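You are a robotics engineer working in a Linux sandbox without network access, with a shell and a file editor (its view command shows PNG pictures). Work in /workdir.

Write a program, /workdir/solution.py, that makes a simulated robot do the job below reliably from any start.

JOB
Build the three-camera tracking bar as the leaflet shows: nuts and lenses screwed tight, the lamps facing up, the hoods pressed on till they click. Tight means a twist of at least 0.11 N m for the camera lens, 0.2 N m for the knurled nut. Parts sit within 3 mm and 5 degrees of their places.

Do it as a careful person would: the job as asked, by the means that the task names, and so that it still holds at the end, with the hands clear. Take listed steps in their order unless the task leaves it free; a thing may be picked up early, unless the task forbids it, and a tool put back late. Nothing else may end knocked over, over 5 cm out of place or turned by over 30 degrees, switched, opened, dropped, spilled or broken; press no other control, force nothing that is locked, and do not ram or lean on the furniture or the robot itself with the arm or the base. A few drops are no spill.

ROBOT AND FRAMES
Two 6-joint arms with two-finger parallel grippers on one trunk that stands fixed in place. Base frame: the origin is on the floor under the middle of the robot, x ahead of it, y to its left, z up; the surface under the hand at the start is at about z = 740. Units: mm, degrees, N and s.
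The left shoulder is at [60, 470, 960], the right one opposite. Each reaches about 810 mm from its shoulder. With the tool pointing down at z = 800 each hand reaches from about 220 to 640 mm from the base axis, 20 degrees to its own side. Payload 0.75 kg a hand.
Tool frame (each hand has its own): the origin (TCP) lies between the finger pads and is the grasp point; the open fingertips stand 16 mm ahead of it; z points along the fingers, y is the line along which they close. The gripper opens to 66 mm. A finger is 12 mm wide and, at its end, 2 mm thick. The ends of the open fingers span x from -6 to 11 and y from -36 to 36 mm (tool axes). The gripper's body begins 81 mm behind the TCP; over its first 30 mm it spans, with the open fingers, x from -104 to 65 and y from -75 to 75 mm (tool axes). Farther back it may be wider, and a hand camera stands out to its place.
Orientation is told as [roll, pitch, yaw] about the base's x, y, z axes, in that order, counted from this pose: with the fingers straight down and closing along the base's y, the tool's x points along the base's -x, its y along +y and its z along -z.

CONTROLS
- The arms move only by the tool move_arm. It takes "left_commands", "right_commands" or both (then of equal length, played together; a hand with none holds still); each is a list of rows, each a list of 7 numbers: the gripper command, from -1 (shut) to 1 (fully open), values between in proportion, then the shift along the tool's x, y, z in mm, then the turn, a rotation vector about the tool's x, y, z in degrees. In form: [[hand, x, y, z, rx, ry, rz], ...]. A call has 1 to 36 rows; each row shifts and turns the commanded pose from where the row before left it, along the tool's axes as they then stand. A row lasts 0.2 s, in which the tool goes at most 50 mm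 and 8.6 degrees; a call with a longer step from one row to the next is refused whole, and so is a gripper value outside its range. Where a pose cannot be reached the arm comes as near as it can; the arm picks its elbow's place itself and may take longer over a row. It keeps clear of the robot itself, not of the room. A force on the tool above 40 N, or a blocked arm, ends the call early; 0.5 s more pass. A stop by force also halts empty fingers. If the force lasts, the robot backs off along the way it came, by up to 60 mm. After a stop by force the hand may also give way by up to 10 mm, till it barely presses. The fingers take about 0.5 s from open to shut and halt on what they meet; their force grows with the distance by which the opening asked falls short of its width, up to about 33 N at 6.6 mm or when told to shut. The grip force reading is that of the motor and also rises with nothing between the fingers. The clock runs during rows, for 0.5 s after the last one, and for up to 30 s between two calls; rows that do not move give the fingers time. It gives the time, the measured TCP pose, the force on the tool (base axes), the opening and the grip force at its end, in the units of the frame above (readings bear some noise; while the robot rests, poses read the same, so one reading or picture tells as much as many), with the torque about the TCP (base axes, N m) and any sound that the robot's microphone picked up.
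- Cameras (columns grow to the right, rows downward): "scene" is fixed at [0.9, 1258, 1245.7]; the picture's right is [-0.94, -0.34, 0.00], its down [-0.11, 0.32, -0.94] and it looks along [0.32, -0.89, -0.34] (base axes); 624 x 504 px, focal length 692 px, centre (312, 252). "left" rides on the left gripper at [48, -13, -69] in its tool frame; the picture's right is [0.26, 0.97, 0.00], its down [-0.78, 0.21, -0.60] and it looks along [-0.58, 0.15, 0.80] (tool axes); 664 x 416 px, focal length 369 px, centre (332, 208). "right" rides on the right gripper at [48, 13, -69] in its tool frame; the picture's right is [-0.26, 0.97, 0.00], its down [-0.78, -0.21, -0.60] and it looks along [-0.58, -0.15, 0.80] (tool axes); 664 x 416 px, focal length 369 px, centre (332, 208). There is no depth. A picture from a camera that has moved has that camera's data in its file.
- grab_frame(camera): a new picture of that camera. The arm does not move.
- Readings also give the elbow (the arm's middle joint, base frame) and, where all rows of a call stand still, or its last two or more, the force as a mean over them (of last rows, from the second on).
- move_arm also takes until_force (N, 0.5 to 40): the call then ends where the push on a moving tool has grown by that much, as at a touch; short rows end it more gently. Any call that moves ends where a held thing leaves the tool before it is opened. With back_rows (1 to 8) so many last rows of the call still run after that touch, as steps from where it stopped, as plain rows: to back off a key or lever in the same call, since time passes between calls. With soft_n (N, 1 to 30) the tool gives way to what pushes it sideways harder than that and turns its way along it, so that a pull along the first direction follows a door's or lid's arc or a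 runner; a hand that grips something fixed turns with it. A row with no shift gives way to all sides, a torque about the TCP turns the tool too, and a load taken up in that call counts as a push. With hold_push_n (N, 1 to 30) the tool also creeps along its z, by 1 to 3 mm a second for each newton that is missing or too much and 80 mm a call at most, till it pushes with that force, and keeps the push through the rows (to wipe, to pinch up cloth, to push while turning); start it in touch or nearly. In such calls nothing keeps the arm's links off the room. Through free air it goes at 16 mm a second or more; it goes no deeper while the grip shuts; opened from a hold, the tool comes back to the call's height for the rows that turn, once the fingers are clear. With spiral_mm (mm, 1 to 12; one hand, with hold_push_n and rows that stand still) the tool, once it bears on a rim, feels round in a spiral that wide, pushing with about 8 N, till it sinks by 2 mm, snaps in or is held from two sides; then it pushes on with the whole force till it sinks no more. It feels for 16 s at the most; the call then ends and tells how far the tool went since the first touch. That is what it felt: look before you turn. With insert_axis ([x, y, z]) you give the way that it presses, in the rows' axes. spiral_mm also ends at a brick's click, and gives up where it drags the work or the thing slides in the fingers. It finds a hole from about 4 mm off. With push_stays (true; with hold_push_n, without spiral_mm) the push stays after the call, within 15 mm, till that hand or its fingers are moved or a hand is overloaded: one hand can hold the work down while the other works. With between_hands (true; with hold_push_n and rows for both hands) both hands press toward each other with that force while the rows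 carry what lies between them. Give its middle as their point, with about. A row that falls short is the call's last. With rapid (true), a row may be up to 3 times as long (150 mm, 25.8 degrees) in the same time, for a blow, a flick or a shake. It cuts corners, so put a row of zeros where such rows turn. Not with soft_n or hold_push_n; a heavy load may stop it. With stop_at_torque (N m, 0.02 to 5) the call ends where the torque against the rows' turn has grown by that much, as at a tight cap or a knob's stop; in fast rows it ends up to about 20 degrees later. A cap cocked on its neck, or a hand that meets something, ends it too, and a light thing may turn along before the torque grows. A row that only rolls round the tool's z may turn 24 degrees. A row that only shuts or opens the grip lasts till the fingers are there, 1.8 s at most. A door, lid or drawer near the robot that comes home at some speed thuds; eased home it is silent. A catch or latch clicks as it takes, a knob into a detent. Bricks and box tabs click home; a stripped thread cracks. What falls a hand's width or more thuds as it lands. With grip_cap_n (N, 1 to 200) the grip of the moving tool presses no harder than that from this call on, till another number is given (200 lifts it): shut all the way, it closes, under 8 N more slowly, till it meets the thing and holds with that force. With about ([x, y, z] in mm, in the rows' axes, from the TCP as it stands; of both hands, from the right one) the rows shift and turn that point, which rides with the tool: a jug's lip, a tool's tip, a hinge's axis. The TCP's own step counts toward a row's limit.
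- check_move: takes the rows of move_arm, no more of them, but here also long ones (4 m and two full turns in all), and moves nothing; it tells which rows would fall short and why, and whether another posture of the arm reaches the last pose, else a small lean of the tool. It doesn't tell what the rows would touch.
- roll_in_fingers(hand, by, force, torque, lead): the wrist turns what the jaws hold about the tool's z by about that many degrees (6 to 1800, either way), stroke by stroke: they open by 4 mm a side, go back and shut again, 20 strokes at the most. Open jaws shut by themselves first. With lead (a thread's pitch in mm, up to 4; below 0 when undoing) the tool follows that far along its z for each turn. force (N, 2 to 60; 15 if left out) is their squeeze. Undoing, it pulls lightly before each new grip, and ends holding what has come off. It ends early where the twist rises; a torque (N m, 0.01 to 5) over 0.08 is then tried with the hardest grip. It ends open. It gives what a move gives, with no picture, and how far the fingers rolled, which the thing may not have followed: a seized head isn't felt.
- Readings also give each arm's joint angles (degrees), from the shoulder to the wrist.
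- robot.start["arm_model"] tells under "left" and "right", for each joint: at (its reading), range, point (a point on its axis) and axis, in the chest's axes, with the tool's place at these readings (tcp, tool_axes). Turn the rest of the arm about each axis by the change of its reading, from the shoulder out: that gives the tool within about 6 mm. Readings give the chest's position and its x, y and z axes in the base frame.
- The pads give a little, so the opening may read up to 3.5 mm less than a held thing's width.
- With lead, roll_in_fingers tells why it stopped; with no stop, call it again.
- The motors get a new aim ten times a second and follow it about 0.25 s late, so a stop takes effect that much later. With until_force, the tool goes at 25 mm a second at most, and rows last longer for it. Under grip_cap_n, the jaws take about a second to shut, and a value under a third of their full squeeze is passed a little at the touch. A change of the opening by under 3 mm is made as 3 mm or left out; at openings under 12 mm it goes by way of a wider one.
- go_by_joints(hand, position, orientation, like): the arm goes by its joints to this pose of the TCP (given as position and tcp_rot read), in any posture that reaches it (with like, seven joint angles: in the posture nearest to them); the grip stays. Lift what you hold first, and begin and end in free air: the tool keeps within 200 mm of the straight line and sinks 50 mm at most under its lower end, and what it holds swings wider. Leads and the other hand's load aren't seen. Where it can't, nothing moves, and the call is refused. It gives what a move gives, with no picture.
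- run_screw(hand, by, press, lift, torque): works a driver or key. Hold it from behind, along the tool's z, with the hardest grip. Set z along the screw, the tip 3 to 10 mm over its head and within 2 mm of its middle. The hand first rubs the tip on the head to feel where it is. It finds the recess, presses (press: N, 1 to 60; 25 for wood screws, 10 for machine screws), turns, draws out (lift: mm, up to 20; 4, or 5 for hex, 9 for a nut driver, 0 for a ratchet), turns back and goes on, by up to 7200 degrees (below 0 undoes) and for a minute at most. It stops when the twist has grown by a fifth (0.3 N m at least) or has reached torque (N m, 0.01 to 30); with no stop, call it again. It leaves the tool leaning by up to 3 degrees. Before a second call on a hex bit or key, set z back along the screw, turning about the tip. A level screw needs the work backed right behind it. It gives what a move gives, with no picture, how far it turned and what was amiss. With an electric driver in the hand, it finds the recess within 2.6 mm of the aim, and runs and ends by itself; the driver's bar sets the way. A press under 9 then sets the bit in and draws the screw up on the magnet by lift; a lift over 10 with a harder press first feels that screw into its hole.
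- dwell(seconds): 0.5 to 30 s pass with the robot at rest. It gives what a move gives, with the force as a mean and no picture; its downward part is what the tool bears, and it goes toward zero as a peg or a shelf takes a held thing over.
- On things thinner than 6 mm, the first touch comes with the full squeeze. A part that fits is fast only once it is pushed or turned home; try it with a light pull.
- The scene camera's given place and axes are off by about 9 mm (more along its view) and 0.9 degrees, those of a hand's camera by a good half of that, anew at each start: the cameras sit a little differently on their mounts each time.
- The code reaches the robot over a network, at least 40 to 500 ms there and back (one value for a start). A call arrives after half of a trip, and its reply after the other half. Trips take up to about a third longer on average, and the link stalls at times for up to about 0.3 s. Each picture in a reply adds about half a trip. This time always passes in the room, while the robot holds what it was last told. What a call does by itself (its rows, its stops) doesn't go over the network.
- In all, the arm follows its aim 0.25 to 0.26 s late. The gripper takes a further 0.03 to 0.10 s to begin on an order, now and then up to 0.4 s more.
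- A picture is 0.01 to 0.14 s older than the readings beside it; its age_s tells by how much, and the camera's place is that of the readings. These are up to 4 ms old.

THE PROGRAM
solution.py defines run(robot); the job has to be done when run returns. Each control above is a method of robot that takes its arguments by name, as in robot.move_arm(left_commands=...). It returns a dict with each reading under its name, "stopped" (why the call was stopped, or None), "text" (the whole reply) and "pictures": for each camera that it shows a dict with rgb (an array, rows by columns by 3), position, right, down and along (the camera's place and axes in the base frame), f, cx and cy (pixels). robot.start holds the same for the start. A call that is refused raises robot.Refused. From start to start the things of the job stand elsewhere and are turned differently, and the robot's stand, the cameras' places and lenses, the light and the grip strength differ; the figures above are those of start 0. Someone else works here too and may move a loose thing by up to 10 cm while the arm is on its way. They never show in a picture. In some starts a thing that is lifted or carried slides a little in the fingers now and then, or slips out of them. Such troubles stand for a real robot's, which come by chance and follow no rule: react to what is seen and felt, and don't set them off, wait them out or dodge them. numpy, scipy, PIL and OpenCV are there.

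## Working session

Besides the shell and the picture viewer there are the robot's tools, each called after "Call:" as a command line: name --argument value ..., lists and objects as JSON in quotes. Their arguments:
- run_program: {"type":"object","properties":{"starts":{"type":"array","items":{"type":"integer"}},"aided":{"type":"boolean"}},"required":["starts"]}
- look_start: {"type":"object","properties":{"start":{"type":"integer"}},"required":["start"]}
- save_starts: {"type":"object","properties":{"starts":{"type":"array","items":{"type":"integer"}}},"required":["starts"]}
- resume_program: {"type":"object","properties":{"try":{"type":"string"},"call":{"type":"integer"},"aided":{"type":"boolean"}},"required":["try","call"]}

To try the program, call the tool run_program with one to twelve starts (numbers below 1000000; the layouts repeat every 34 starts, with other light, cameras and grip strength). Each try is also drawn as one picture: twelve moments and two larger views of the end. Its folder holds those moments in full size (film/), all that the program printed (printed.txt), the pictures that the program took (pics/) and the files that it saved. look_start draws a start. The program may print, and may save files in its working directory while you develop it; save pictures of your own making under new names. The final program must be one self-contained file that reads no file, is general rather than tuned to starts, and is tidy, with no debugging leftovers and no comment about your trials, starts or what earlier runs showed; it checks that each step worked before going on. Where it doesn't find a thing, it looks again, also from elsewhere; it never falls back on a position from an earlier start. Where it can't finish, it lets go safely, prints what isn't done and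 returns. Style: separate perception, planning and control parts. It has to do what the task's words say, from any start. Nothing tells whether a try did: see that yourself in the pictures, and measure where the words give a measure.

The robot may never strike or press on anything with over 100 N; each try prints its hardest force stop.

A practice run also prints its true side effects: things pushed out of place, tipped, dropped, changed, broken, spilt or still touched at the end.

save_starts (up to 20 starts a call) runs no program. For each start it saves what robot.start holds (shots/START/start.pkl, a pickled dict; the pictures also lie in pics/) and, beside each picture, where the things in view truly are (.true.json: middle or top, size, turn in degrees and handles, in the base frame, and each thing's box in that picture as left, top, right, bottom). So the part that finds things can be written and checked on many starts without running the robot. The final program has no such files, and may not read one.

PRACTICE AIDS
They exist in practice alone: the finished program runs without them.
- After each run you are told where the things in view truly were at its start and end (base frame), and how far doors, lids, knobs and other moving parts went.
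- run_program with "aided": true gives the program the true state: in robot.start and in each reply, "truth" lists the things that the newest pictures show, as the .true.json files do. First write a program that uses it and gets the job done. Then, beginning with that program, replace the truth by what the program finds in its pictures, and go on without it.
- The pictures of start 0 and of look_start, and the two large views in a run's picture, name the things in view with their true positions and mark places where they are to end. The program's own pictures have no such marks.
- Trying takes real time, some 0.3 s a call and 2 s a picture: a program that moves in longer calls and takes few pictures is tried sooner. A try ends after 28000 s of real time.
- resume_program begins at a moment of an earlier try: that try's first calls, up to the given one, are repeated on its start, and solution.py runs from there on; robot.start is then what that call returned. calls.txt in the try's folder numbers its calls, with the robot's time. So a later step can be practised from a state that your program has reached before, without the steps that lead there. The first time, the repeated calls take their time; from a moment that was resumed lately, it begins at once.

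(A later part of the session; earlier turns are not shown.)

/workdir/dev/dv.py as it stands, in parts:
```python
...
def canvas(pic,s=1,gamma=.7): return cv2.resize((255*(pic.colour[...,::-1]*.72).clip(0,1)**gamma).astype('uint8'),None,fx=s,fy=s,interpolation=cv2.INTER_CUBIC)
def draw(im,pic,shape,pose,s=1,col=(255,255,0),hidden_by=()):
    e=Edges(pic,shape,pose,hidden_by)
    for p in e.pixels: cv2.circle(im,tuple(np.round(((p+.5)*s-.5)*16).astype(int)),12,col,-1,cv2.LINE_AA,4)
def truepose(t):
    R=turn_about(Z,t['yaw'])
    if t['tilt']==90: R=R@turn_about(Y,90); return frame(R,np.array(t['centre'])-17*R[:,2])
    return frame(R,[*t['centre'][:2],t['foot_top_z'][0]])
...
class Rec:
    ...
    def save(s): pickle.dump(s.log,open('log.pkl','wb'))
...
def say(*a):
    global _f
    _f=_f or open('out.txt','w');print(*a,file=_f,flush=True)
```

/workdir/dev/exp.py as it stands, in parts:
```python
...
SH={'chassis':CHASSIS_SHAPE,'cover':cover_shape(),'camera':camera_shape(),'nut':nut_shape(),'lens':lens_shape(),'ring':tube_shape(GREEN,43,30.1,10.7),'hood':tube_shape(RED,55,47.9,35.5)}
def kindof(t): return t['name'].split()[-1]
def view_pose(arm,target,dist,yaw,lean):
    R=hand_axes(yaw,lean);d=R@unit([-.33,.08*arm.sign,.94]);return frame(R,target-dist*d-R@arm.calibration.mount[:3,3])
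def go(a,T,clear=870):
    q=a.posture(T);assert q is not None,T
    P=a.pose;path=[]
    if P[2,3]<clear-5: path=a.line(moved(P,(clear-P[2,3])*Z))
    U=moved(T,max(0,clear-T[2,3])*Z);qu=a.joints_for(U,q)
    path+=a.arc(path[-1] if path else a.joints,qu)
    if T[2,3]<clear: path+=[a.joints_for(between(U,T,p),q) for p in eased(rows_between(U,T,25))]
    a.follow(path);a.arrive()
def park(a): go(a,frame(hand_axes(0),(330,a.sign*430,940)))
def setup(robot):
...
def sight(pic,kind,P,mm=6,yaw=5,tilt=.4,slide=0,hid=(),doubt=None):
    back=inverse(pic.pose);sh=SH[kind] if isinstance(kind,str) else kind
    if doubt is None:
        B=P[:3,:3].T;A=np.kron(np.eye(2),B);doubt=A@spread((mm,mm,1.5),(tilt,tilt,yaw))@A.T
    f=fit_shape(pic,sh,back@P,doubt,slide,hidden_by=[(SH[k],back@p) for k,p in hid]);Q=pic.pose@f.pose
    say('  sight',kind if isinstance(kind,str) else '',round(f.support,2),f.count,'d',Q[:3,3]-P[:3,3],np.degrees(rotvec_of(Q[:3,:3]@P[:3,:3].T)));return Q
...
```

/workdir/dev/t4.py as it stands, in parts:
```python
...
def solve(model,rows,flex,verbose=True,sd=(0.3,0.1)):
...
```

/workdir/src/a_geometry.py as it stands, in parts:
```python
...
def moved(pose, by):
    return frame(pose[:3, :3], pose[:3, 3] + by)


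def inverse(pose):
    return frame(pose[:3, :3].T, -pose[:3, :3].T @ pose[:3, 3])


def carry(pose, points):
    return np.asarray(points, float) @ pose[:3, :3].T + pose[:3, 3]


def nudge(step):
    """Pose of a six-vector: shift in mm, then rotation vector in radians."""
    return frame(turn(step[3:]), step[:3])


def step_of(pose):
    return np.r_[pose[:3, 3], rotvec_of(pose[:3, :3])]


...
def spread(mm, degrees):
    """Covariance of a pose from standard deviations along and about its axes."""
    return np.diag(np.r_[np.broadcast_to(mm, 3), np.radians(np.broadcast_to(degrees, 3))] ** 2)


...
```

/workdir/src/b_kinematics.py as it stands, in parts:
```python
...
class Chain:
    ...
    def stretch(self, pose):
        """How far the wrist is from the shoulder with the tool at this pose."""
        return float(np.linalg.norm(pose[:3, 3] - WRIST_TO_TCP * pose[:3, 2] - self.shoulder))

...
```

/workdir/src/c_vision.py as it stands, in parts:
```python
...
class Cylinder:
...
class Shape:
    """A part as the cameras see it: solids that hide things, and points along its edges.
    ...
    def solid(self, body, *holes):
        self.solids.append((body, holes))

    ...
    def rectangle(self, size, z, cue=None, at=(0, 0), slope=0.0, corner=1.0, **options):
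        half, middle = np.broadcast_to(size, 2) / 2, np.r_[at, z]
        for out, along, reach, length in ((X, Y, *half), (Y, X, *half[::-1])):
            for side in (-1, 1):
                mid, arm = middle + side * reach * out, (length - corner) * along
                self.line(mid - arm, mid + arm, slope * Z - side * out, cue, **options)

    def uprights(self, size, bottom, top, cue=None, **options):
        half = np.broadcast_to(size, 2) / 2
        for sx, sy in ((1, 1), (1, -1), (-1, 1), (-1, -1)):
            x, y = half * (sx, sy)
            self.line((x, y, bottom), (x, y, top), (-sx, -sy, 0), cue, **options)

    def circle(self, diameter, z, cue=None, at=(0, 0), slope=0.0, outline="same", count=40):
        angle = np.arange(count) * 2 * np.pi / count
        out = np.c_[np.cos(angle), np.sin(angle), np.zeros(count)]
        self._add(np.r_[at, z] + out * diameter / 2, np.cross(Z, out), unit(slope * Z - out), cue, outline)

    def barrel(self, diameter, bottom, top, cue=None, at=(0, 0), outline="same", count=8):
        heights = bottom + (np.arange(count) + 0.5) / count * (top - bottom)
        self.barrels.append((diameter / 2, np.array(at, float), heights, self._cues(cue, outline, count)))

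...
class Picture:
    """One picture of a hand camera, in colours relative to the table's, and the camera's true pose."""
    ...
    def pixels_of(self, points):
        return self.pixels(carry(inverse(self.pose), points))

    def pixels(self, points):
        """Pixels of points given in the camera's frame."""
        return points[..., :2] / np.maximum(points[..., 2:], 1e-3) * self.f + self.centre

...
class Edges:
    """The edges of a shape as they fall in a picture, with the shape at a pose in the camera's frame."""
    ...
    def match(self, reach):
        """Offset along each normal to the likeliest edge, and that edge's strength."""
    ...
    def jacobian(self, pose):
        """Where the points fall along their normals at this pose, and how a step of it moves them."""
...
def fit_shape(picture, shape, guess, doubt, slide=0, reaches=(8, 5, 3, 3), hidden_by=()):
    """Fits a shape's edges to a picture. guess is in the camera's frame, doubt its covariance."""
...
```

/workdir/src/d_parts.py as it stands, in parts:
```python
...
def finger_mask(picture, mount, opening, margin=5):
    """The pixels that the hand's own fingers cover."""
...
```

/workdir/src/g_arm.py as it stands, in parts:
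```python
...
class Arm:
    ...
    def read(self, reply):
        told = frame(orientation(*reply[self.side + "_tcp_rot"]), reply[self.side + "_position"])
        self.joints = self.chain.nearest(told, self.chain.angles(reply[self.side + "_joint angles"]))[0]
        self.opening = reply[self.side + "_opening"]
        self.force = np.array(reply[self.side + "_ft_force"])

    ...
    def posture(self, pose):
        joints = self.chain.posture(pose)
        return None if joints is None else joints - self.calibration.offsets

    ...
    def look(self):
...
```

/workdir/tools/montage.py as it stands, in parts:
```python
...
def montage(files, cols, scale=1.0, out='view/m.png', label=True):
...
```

View /workdir/view/m.png

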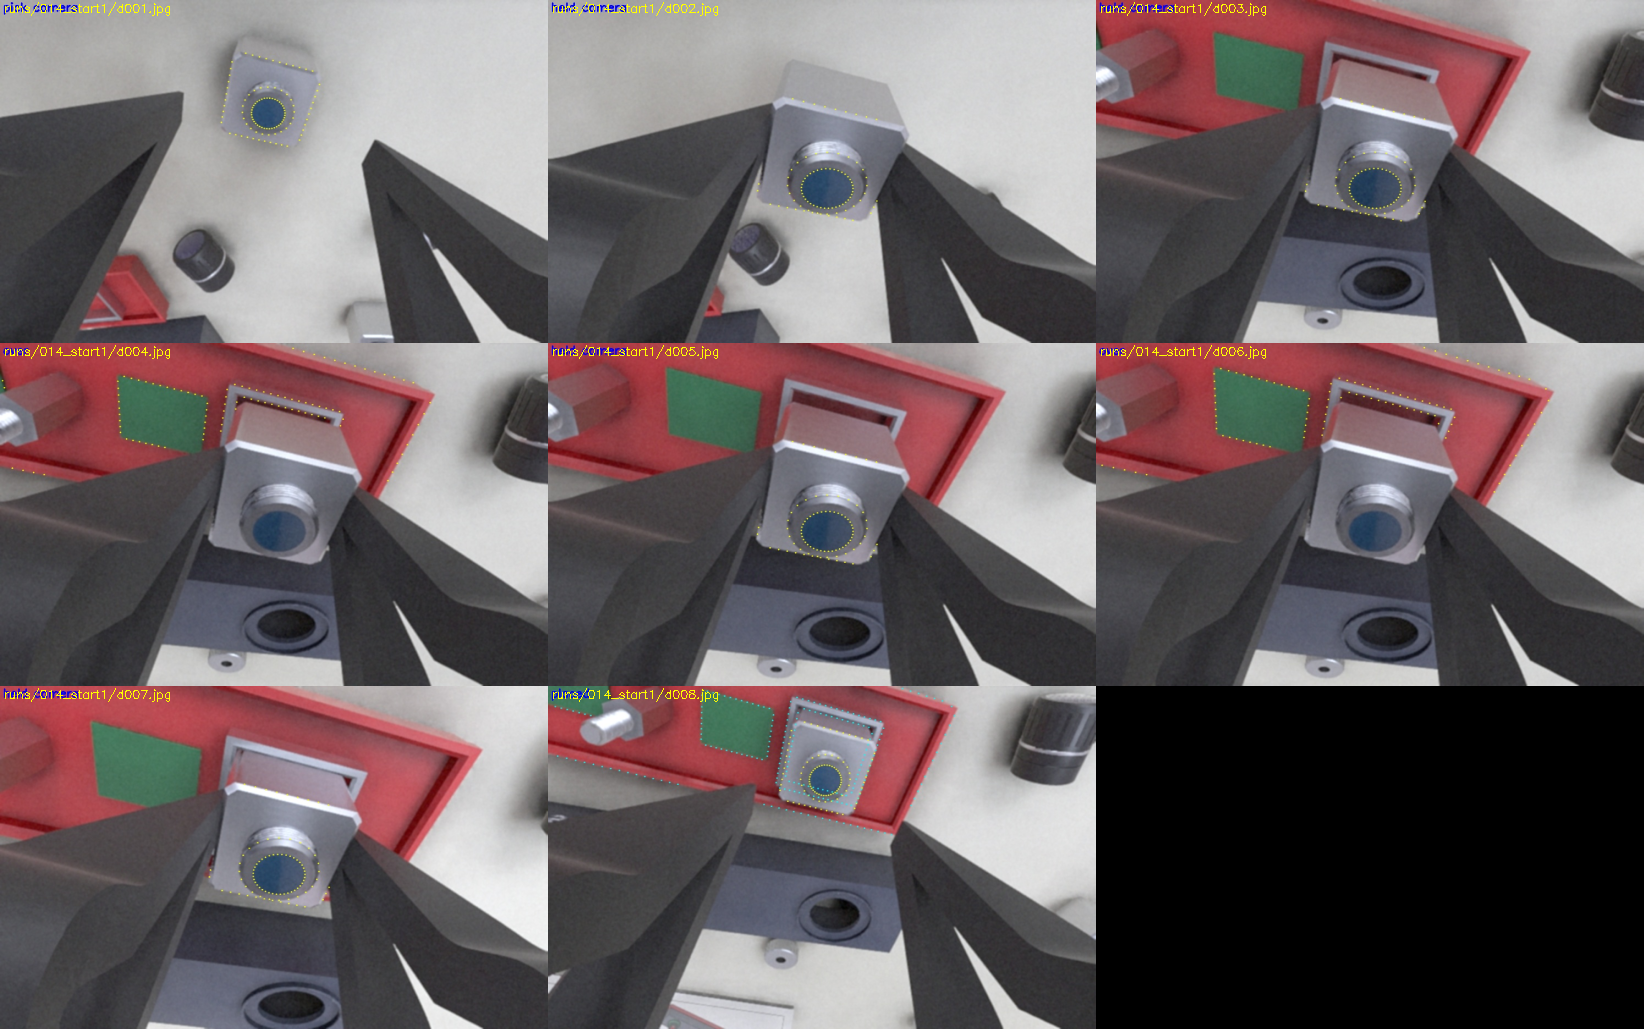

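```bash
cd /workdir; sed -n 18,26p runs/014_start1/calls.txt; cat > solution.py <<'E'
import sys; sys.path.insert(0,'/workdir/dev')
from exp import *
def run(robot):
    robot=Rec(robot);out=[]
    try:
        rig=setup(robot);L,R=rig.arms;st=robot.start['truth']
        def T(kind,p): return truepose(min([t for t in st if kindof(t)==kind],key=lambda t:np.linalg.norm(np.array(t['centre'][:2])-p)))
        for a,kind,P,off,yaws in[(L,'camera',T('camera',(514,350)),(0,0,22),(-10,30)),(L,'lens',T('lens',(397,375)),(0,0,17),(15,-50)),(L,'nut',T('nut',(327,28)),(0,0,8),(-40,0)),(L,'chassis',rig.chassis,(160,0,10),(-10,-50)),(L,'chassis',rig.chassis,(80,0,30),(-10,-40)),(L,'cover',T('cover',(533,4)),(160,0,30),(-10,-50)),
            (R,'ring',T('ring',(340,-247)),(0,0,5),(30,70)),(R,'hood',T('hood',(603,-469)),(0,0,20),(0,30))]:
            if a is R and kind=='ring': park(L)
            for lean,dist,yaw in[(-15,135,yaws[0]),(12,135,yaws[1]),(35,145,yaws[0]),(45,170,yaws[1])]:
                V=view_pose(a,carry(P,off),dist+(25 if kind=='chassis' else 0),yaw,lean)
                if a.chain.stretch(V)>590 or a.posture(V) is None: say('skip',kind,lean);continue
                go(a,V,840);pic=a.look();out.append((kind,P,a.side,pic.pose,len(robot.log)-1,np.median(a.table_colours,axis=0),a.calibration.mount))
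        pickle.dump(out,open('out.pkl','wb'))
    finally: robot.save()
E
```

```text
18 31.5 s grab_frame
19 34.2 s move_arm
20 34.3 s grab_frame
21 37.5 s move_arm
22 41.7 s move_arm
23 41.8 s grab_frame
24 45.1 s move_arm
25 46.5 s move_arm
26 47.9 s move_arm
```

Call:
run_program --starts '[1]' --aided true

```text
start 1: the program ran to its end; ended at 172 s after 74 calls; force stops 0; side effects: none; picture: runs/015_start1/film.png
truly, at the start (base frame, mm): tracker chassis middle [430.0, -24.0, 770.0], turned -91.0 degrees; tracker cover middle [533.0, 4.0, 758.0], turned 93.0 degrees; tracker camera middle [294.0, 303.0, 758.0], turned 65.0 degrees; lamp ring middle [340.0, -247.0, 745.0], turned -158.0 degrees; tracker camera middle [685.0, 316.0, 758.0], turned 69.0 degrees; lamp ring middle [290.0, -92.0, 745.0], turned 21.0 degrees; tracker camera middle [514.0, 350.0, 758.0], turned 76.0 degrees; lamp ring middle [329.0, -458.0, 745.0], turned 159.0 degrees; camera lens middle [348.0, 163.0, 754.0], turned -177.0 degrees; lens hood middle [621.0, -133.0, 758.0], turned 94.0 degrees; camera lens middle [397.0, 375.0, 754.0], turned -71.0 degrees; lens hood middle [603.0, -469.0, 758.0], turned -46.0 degrees; camera lens middle [402.0, 238.0, 754.0], turned -166.0 degrees; lens hood middle [370.0, -343.0, 758.0], turned -180.0 degrees; knurled nut middle [327.0, 28.0, 748.0], turned 32.0 degrees; knurled nut middle [604.0, 140.0, 748.0], turned -89.0 degrees
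truly, at the end (base frame, mm): tracker chassis middle [430.0, -24.0, 770.0], turned -91.0 degrees; tracker cover middle [533.0, 4.0, 758.0], turned 93.0 degrees; tracker camera middle [294.0, 303.0, 758.0], turned 65.0 degrees; tracker camera middle [685.0, 316.0, 758.0], turned 69.0 degrees; tracker camera middle [514.0, 350.0, 758.0], turned 76.0 degrees; lamp ring middle [329.0, -458.0, 745.0], turned 159.0 degrees; camera lens middle [348.0, 163.0, 754.0], turned -177.0 degrees; lens hood middle [621.0, -133.0, 758.0], turned 94.0 degrees; camera lens middle [397.0, 375.0, 754.0], turned -71.0 degrees; lens hood middle [603.0, -469.0, 758.0], turned -46.0 degrees; camera lens middle [402.0, 238.0, 754.0], turned -166.0 degrees; knurled nut middle [327.0, 28.0, 748.0], turned 32.0 degrees; knurled nut middle [604.0, 140.0, 748.0], turned -89.0 degrees
```

```bash
cd /workdir; R=$(ls -d runs/* | tail -1); cat $R/out.txt; cat > dev/u3.py <<'E'
from exp import *
def load(run):
    log=pickle.load(open(run+'/log.pkl','rb'));out=[]
    for kind,P,h,pose,i,tc,m in pickle.load(open(run+'/out.pkl','rb')):
        pic=Picture(log[i][2]['pictures'][h],tc,pose);pic.free=~finger_mask(pic,m,66);out.append((kind,P,pic))
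    return out
if __name__=='__main__':
    ims=[]
    for kind,P,pic in load(sys.argv[1]):
        c=pic.pixels_of(P[:3,3]+15*Z).astype(int) if kind not in('chassis','cover') else (340,100)
        im=canvas(pic,1,.8 if kind not in('lens','cover') else .5);x=np.clip(c[0]-95,0,400);y=np.clip(c[1]-95,0,200);ims.append(im[y:y+190,x:x+190])
    montage(ims,6,1.6,'view/m.png')
E
python dev/u3.py $R
```

```text
left (0.99, 468)
left (0.99, 387)
left (1.0, 299)
left (0.97, 515)
right (0.99, 594)
right (0.91, 427)
right (0.94, 266)
right (0.99, 445)
right (1.0, 309)
cal rms 0.41842211422607906 [array([ 0.54,  0.08,  0.08, -1.22, -0.43,  1.32]), array([-0.63,  0.14,  0.38,  1.22, -0.59, -0.86])]
chassis [430.05 -24.89 739.23] 88.8378001056269
skip camera 35
skip chassis -15
skip cover -15
skip ring 35
skip hood -15
skip hood 35
```

View /workdir/view/m.png

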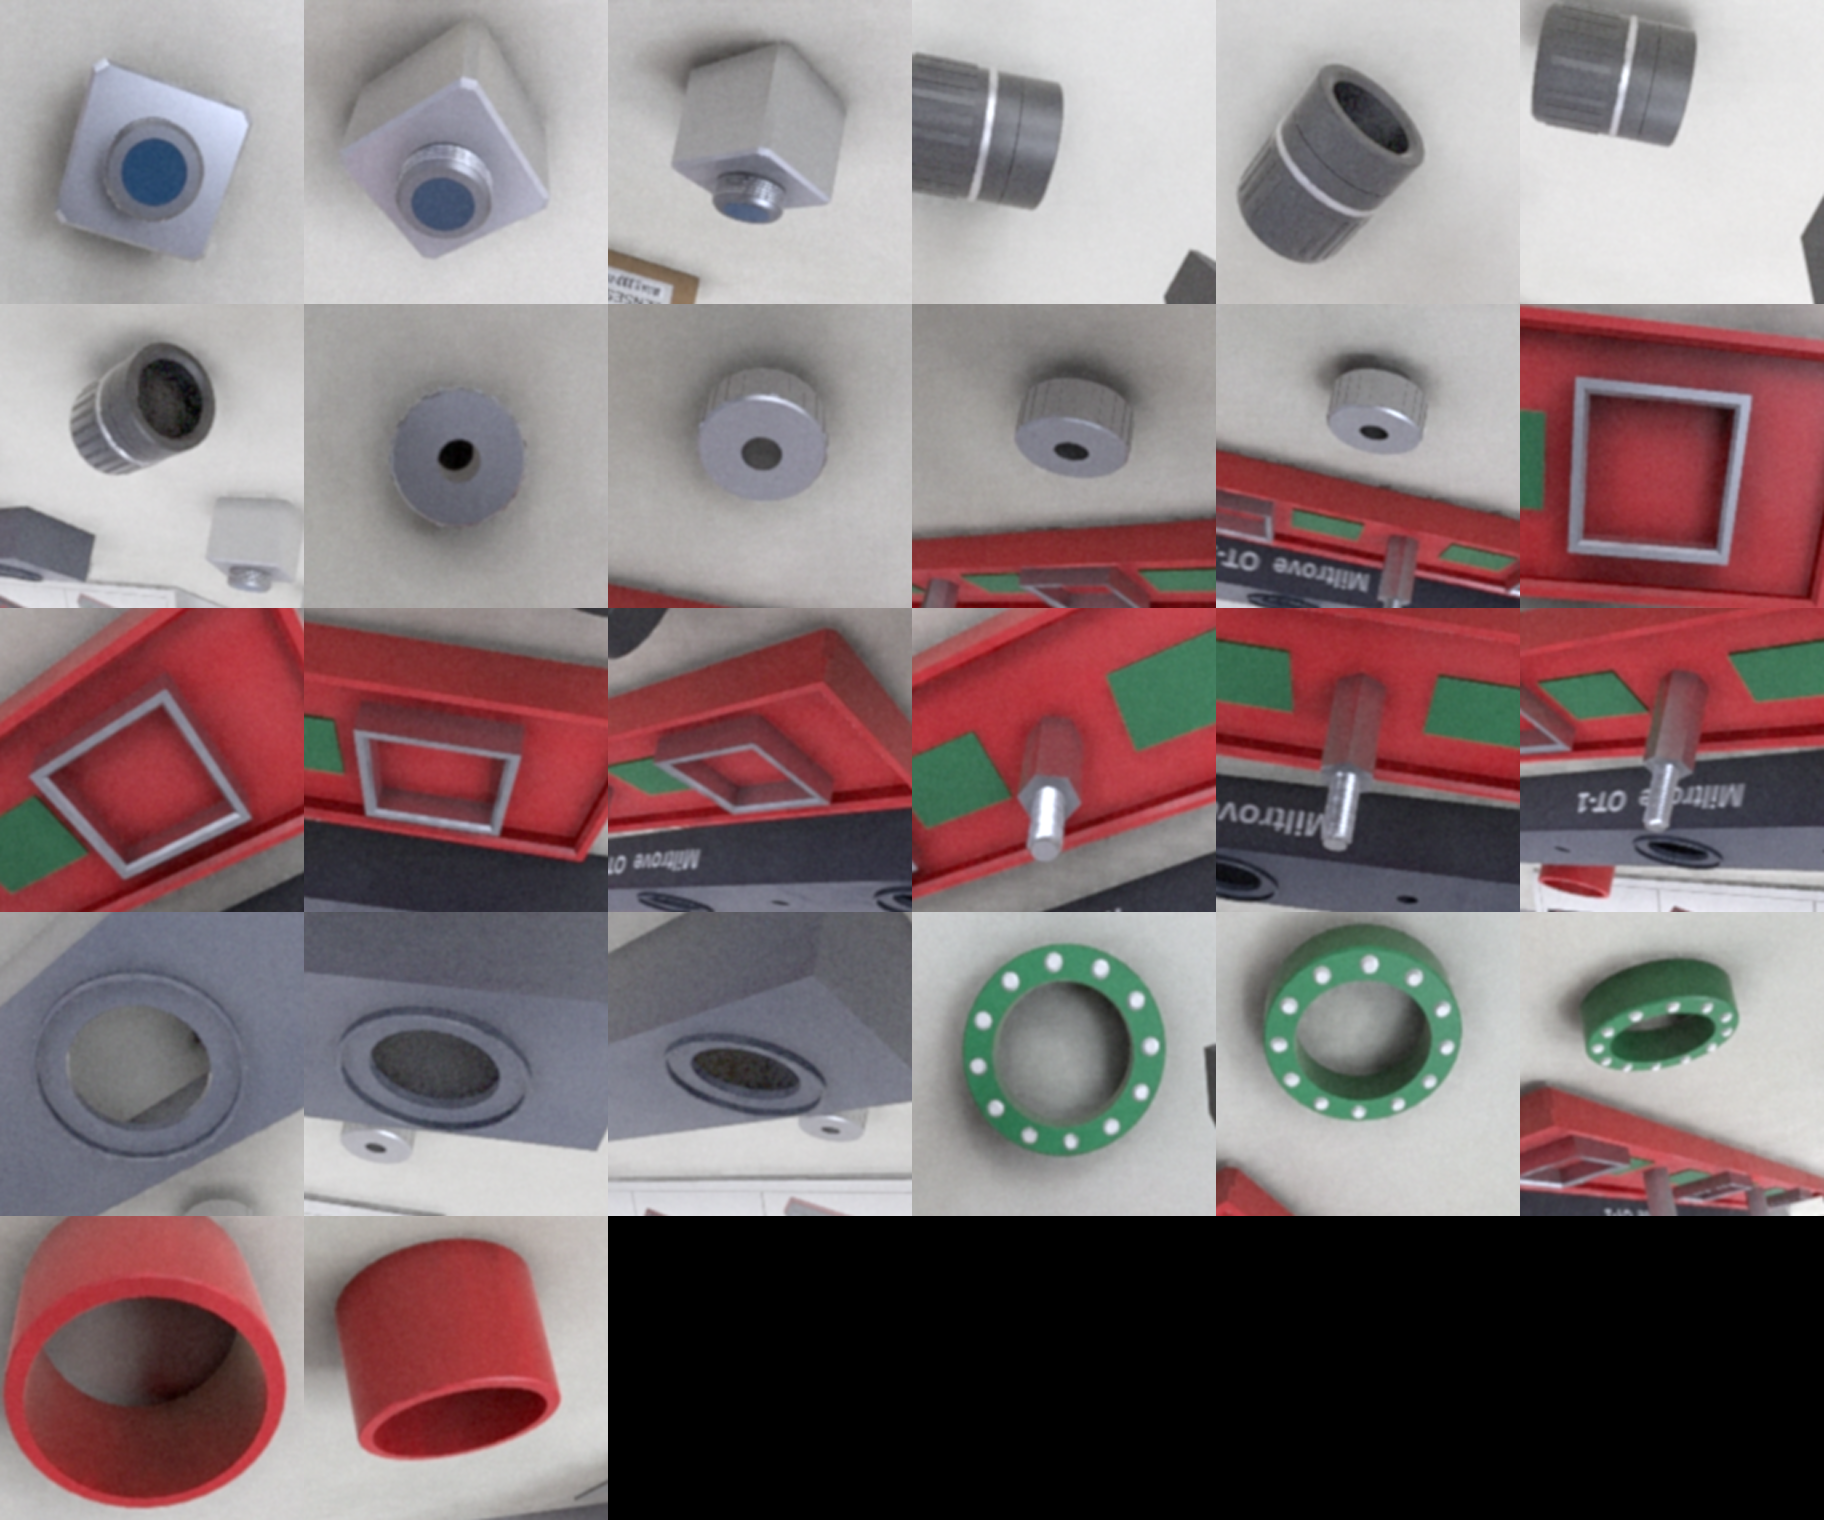

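```bash
cd /workdir; cat > dev/gf.py <<'E'
from u3 import *
from scipy.spatial import cKDTree
def refine(make,g,keys,views,reaches=(5,4,3,3,2,2),sig=1.5,tilt=.25,mm=.8):
    "views: list of [pic,pose in camera,guess in camera]"
    for reach in reaches:
        H=np.eye(len(keys))/sig**2;b=np.zeros(len(keys));sup=[];sh=make(g);sh2=[make({**g,k:g[k]+.03}) for k in keys]
        for v in views:
            pic,pose,guess=v;B=(pic.pose@guess)[:3,:3].T;A_=np.kron(np.eye(2),B);doubt=A_@spread((5,5,mm),(tilt,tilt,5))@A_.T
            for it in range(2):
                A=np.linalg.inv(doubt);a=A@step_of(inverse(pose)@guess)
                e=Edges(pic,sh,pose);off,cl=e.match(reach);_,J=e.jacobian(pose);wt=cl.clip(0,1)*(cl>.15)/(1+(off/(reach/2))**2)**2
                A=A+J.T@(J*wt[:,None]);a=a+J.T@(wt*off)
                if not it: pose=v[1]=pose@nudge(np.linalg.solve(A,a))
            D=[]
            for s2 in sh2:
                e2=Edges(pic,s2,pose);d,i=cKDTree(np.c_[e2.points,e2.normals]).query(np.c_[e.points,e.normals]);D.append(np.where(d<0.2,((e2.pixels[i]-e.pixels)*e.normals).sum(1)/.03,0))
            D=np.array(D).T;B=J.T@(D*wt[:,None]);H+=D.T@(D*wt[:,None])-B.T@np.linalg.solve(A,B);b+=D.T@(wt*off)-B.T@np.linalg.solve(A,a);sup.append(np.mean((abs(off)<1)&(cl>.15)))
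        for k,x in zip(keys,np.linalg.solve(H,b)): g[k]+=x
    sd=np.sqrt(np.diag(np.linalg.inv(H)));print(np.round(sup,2),'z',np.round([(v[0].pose@v[1])[2,3]-(v[0].pose@v[2])[2,3] for v in views],1));print(', '.join(f'{k}={g[k]:.2f}({s:.2f})' for k,s in zip(keys,sd)))
def show(make,g,views,half=85,s=2.2,centre=None):
    ims=[]
    for pic,pose,_ in views:
        im=canvas(pic,s,.7);draw(im,pic,make(g),pose,s,(0,255,255));c=np.array(centre) if centre else pic.pixels(carry(pose,15*Z));x,y=(np.clip(c-half,0,[664-2*half,416-2*half])*s).astype(int);ims.append(im[y:y+int(2*half*s),x:x+int(2*half*s)])
    return ims
def views(V,kind,make=None,g=None):
    out=[]
    for k,P,pic in V:
        if k==kind:
            Q=sight(pic,kind,P,4,3);out.append([pic,inverse(pic.pose)@Q,inverse(pic.pose)@P])
    return out
E
cat > dev/u4.py <<'E'
from gf import *
import exp;exp.say=lambda *a:None
V=load('runs/015_start1')
def chassis(g):
    s=Shape((RED,1))
    s.solid(Box((g['L'],g['W']),0,g['floor']));s.solid(Box((g['L'],g['W']),0,g['rim']),Box((g['L']-2*g['wall'],g['W']-2*g['wall']),-1,99))
    s.rectangle((g['L'],g['W']),g['rim'],None,slope=-1,gap=4);s.rectangle((g['L'],g['W']),0,None,slope=1,gap=4)
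    s.rectangle((g['L']-2*g['wall'],g['W']-2*g['wall']),g['floor']+.05,(LIGHT,1),slope=-.3,gap=4)
    s.rectangle((g['L']-2*g['wall'],g['W']-2*g['wall']),g['rim'],(LIGHT,-1),gap=4)
    for x in STATIONS:
        s.solid(Box(g['pout'],0,g['pz'],(x,0)),Box(g['pin'],-1,99,(x,0)))
        s.solid(Box(g['pout'],0,g['ptop'],(x,0)),Box(g['pin']+3,-1,99,(x,0)))
        s.rectangle(g['pout'],g['ptop'],(RED,-1),(x,0),outline=None);s.rectangle(g['pin'],g['pz'],(RED,1),(x,0))
        s.rectangle(g['pin']-.1,g['pfloor'],(RED,1),(x,0),slope=-.3);s.rectangle(g['pout']+.1,g['floor']+.05,(RED,-1),(x,0),slope=1)
    for x in BOARDS: s.rectangle((g['pl'],g['pw']),g['pcbz'],(GREEN,1),(x,0))
    for x in STUDS:
        s.solid(Cylinder(14,0,g['hexz'],(x,0)));s.solid(Cylinder(g['studd'],0,g['studtop']-1,(x,0)))
        s.barrel(g['studd'],g['hexz']+4,g['studtop']-2,(ANY,1),(x,0),(ANY,1));s.circle(g['studtd'],g['studtop'],(ANY,1),(x,0),outline=(ANY,1),count=14)
        s.circle(g['studd']+.2,g['hexz']+.1,(ANY,1),(x,0),count=14)
    return s
g=dict(L=420,W=68,floor=7.,pfloor=7.1,rim=13.,wall=3.,pout=41.9,pin=34.5,pz=15.,ptop=16.6,pl=32.,pw=24.,pcbz=8.6,hexz=39.,studd=8.,studtop=60.,studtd=6.5)
v=views(V,'chassis');refine(chassis,g,[k for k in g if k not in('L',)],v,(6,5,4,3,3,2,2))
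montage(show(chassis,g,v,150,1.9,(340,150))[:6],3,1,'view/m.png')
E
python dev/u4.py
```

```text
[0.79 0.84 0.88 0.83 0.85 0.87 0.81] z [ 0.5  0.5  0.7  0.1  0.8  0.8 -0.1]
W=68.64(0.09), floor=7.57(0.09), pfloor=7.37(0.11), rim=11.92(0.09), wall=4.92(0.05), pout=41.61(0.05), pin=34.18(0.06), pz=14.63(0.10), ptop=16.26(0.09), pl=32.21(0.08), pw=24.38(0.08), pcbz=8.20(0.09), hexz=36.88(0.17), studd=8.25(0.11), studtop=59.43(0.16), studtd=7.42(0.28)
```

View /workdir/view/m.png

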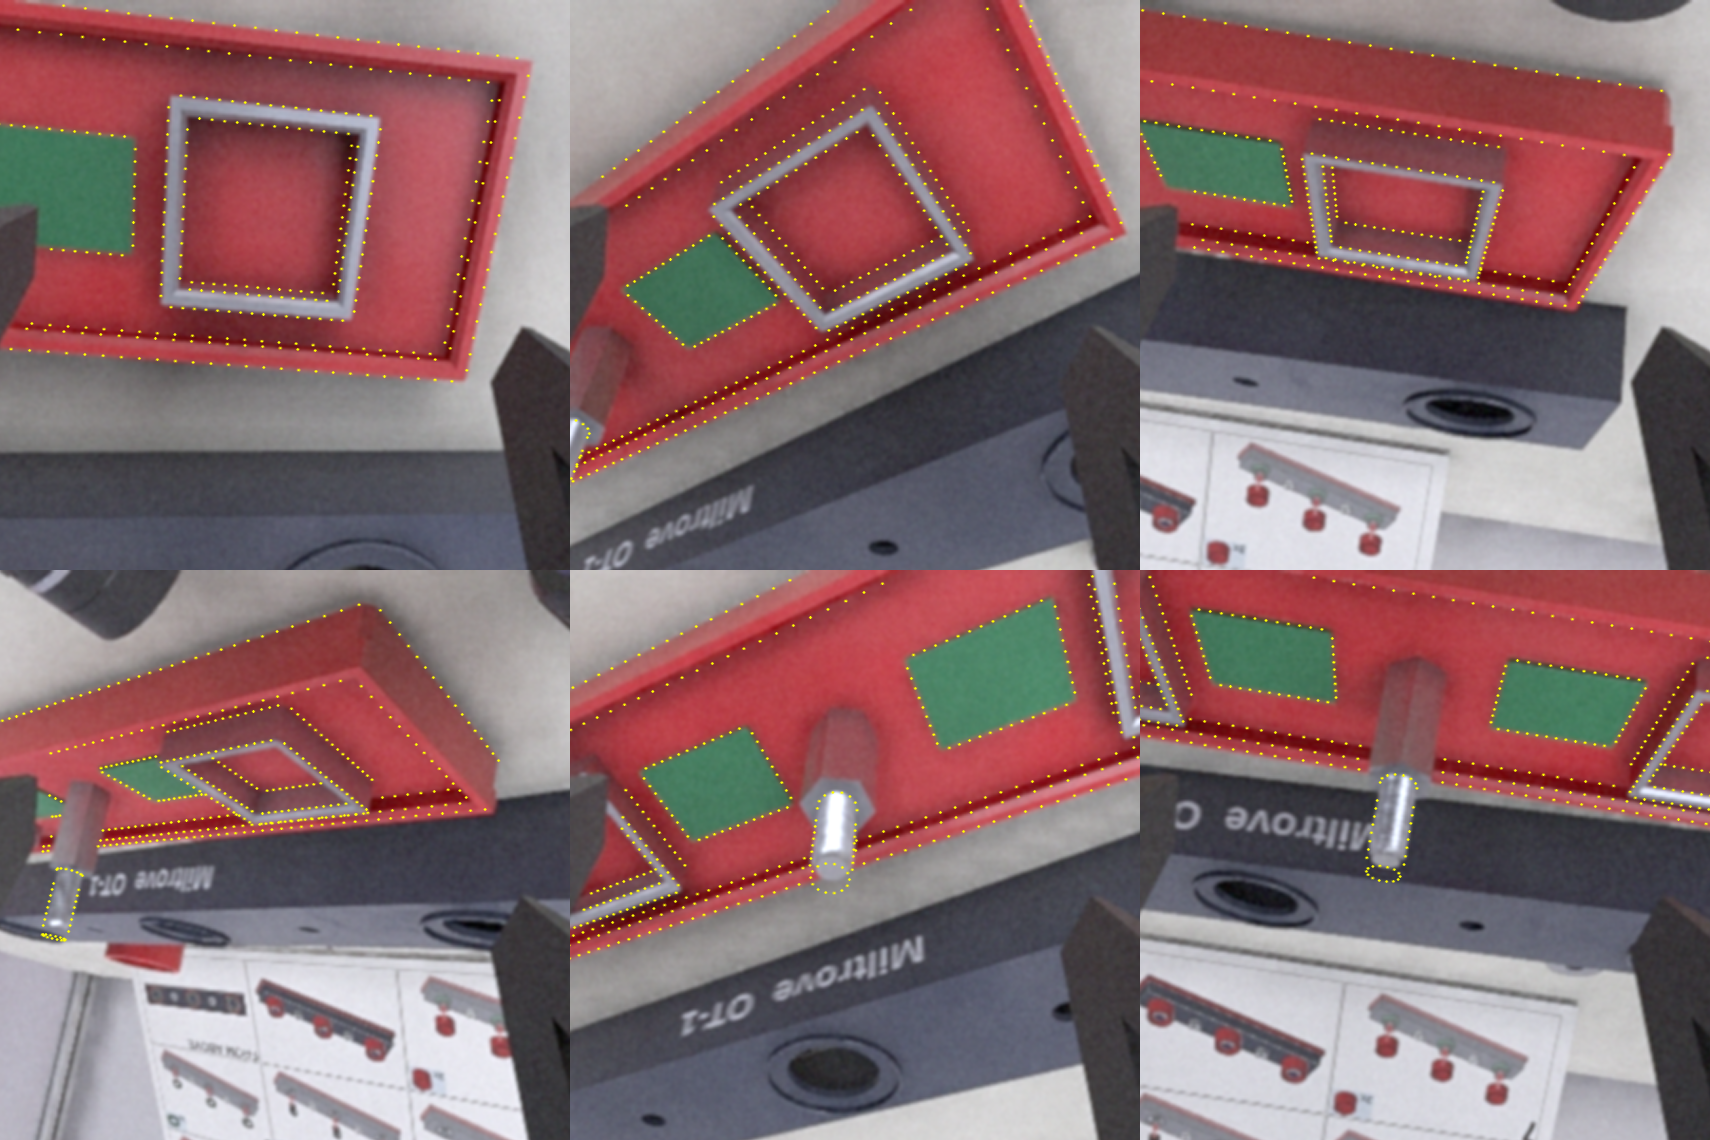

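```bash
cd /workdir; cat > dev/u5.py <<'E'
from gf import *
import exp;exp.say=lambda *a:None
V=load('runs/015_start1')
for k,P,pic in V: pic.pose=moved(pic.pose,3*Z)
src=open('dev/u4.py').read();exec(src[src.index('def chassis'):src.index("g=dict")].replace("s.rectangle((g['L'],g['W']),0,None","s.rectangle((g['L'],g['W']),g['foot'],None").replace("Box((g['L'],g['W']),0,","Box((g['L'],g['W']),g['foot'],"))
g=dict(L=420,W=68.4,foot=3.,floor=11.,pfloor=11.05,rim=15.3,wall=4.9,pout=41.7,pin=34.3,pz=18.,ptop=19.6,pl=32.,pw=24.2,pcbz=11.6,hexz=40.5,studd=8.,studtop=60.,studtd=6.5)
v=[[pic,inverse(pic.pose)@P,inverse(pic.pose)@P] for k,P,pic in V if k=='chassis']
for x in v: x[1]=fit_shape(x[0],chassis(g),x[1],spread((3,3,1),(.3,.3,1))).pose
refine(chassis,g,[k for k in g if k not in('floor',)],v,(4,3,3,2,2))
ims=[]
def camera(g):
    s=Shape((ANY,1));s.solid(Box(g['w'],0,g['cz']));s.solid(Box(g['tw'],0,g['tz']));s.solid(Cylinder(g['boss'],0,g['bossz']))
    s.rectangle(g['w'],g['cz'],(ANY,1),corner=3,slope=-1);s.rectangle(g['w'],g['z0'],None,corner=3,slope=1);s.uprights(g['w'],2,27,None)
    s.circle(g['blue'],g['bluez'],(BLUE,1),outline=(BLUE,1));s.circle(g['boss'],g['bossz'],(ANY,1),count=24);return s
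g=dict(w=34.,cz=29.,tw=32.,tz=30.,z0=1.,boss=19.7,bossz=36.,blue=12.6,bluez=37.)
v=views(V,'camera');refine(camera,g,'w cz z0 boss bossz blue'.split(),v);ims+=show(camera,g,v)
def nut(g):
    s=Shape((ANY,1));s.solid(Cylinder(g['d'],g['z0'],g['h']));s.circle(g['d'],g['h'],(ANY,1),slope=-1);s.circle(g['hole'],g['h']+.5,(LIGHT,-1),count=20);s.circle(g['d'],g['z0'],None,slope=1);s.barrel(g['d'],g['z0']+1,g['h']-1,count=5);return s
g=dict(d=27.,h=15.5,z0=5.,hole=8.5);SH['nut']=nut(g)
v=views(V,'nut');refine(nut,g,list(g),v);ims+=show(nut,g,v)
def lens(g):
    s=Shape((LIGHT,-1));s.solid(Cylinder(g['d'],g['z0'],g['z1']));s.circle(g['d'],g['z0'],slope=1);s.circle(g['d'],g['z1'],slope=-1);s.barrel(g['d'],1,12);s.barrel(g['d2'],17,31)
    s.circle(g['d']+.3,g['b0'],(LIGHT,1),slope=100,outline=None);s.circle(g['d']+.3,g['b1'],(LIGHT,1),slope=-100,outline=None);return s
g=dict(d=26.,d2=26.7,z0=.7,z1=32.8,b0=13.7,b1=15.8)
v=views(V,'lens');refine(lens,g,'d d2 z1 b0 b1'.split(),v);ims+=show(lens,g,v)
def ring(g):
    s=Shape((GREEN,1));s.solid(Cylinder(g['d'],0,g['h']),Cylinder(g['i'],-1,99));s.circle(g['d'],g['h'],slope=-1,count=60);s.circle(g['d'],g['z0'],slope=1,count=60);s.barrel(g['d'],1,g['h']);s.circle(g['i'],g['h'],(LIGHT,-1),outline=(GREEN,-1),count=48);s.circle(g['i'],g['z0'],None,outline=(GREEN,-1),count=48,slope=-1);return s
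g=dict(d=43.,i=30.,h=9.5,z0=.3)
v=views(V,'ring');refine(ring,g,list(g),v);ims+=show(ring,g,v)
def hood(g):
    s=Shape((RED,1));s.solid(Cylinder(g['d'],0,g['h']),Cylinder(g['i'],-1,99));s.circle(g['d'],g['h'],slope=-1,count=60);s.circle(g['d'],g['z0'],slope=1,count=60);s.barrel(g['d'],1,g['h']);s.circle(g['i'],g['h'],(LIGHT,-1),outline=(RED,-1),count=48);s.circle(g['i'],g['z0'],None,outline=(RED,-1),count=48,slope=-1);return s
g=dict(d=55.,i=48.,h=35.5,z0=.3)
v=views(V,'hood');refine(hood,g,list(g),v);ims+=show(hood,g,v,85)
def cover(g):
    s=Shape((LIGHT,-1));sz=(g['L'],g['W']);s.solid(Box(sz,0,g['h']));s.rectangle(sz,g['h'],(ANY,1),slope=-1,gap=4);s.rectangle(sz,0,None,slope=1,gap=4);s.uprights(sz,0,g['h'])
    for x in STATIONS:
        s.solid(Cylinder(g['co'],g['h'],g['ch'],(x,0)),Cylinder(g['ci'],0,99,(x,0)))
        s.circle(g['hole'],g['h']+.05,(ANY,-1),(x,0));s.circle(g['co'],g['ch'],(LIGHT,1),(x,0),slope=-1);s.circle(g['co']+.1,g['h']+.05,(LIGHT,-1),(x,0),slope=1);s.circle(g['ci'],g['ch'],(LIGHT,-1),(x,0))
    for x in STUDS: s.circle(g['sh'],g['h']+.05,(LIGHT,-1),(x,0),count=16)
    return s
g=dict(L=410.,W=58.,h=33.,ch=36.,co=47.5,ci=44.,hole=30.4,sh=8.5)
v=views(V,'cover');refine(cover,g,list(g)[1:],v,(4,3,3,2,2));ims+=show(cover,g,v,85,2.2,(340,110))
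montage(ims,5,1,'view/m.png')
E
python dev/u5.py
```

```text
[0.84 0.85 0.9  0.87 0.88 0.89 0.83] z [ 0.3 -0.   0.3 -0.7  0.3  0.3 -0.6]
L=421.41(0.18), W=69.00(0.10), foot=3.52(0.09), pfloor=10.80(0.08), rim=15.28(0.05), wall=5.06(0.05), pout=41.71(0.05), pin=34.23(0.06), pz=18.08(0.07), ptop=19.70(0.05), pl=32.22(0.08), pw=24.44(0.08), pcbz=11.63(0.05), hexz=40.38(0.16), studd=8.31(0.11), studtop=59.88(0.11), studtd=6.07(0.15)
[0.83 0.91 0.97] z [-0.4  0.9 -1. ]
w=32.85(0.18), cz=27.42(0.17), z0=-0.81(0.31), boss=19.66(0.15), bossz=35.70(0.13), blue=12.58(0.09)
[0.85 0.76 0.91 0.75] z [-0.9  0.4  0.4 -0.2]
d=26.13(0.25), h=17.29(0.84), z0=7.45(0.93), hole=7.70(0.14)
[0.92 0.79 0.85 0.78] z [-0.   0.5 -0.4  0.2]
d=27.26(0.13), d2=28.42(0.16), z1=34.86(0.16), b0=14.41(0.10), b1=16.25(0.10)
[0.72 0.74 0.79] z [ 0.   0.4 -0.4]
d=42.75(0.36), i=29.61(0.28), h=8.57(0.84), z0=-1.72(0.93)
[0.65 0.68] z [ 0.3 -0.5]
d=54.82(0.53), i=47.85(0.49), h=33.56(0.72), z0=-1.85(1.00)
[0.83 0.8  0.82] z [ 0.3  0.4 -0.8]
W=57.81(0.13), h=32.90(0.19), ch=35.49(0.20), co=46.44(0.12), ci=44.43(0.13), hole=31.36(0.10), sh=9.02(0.21)
```

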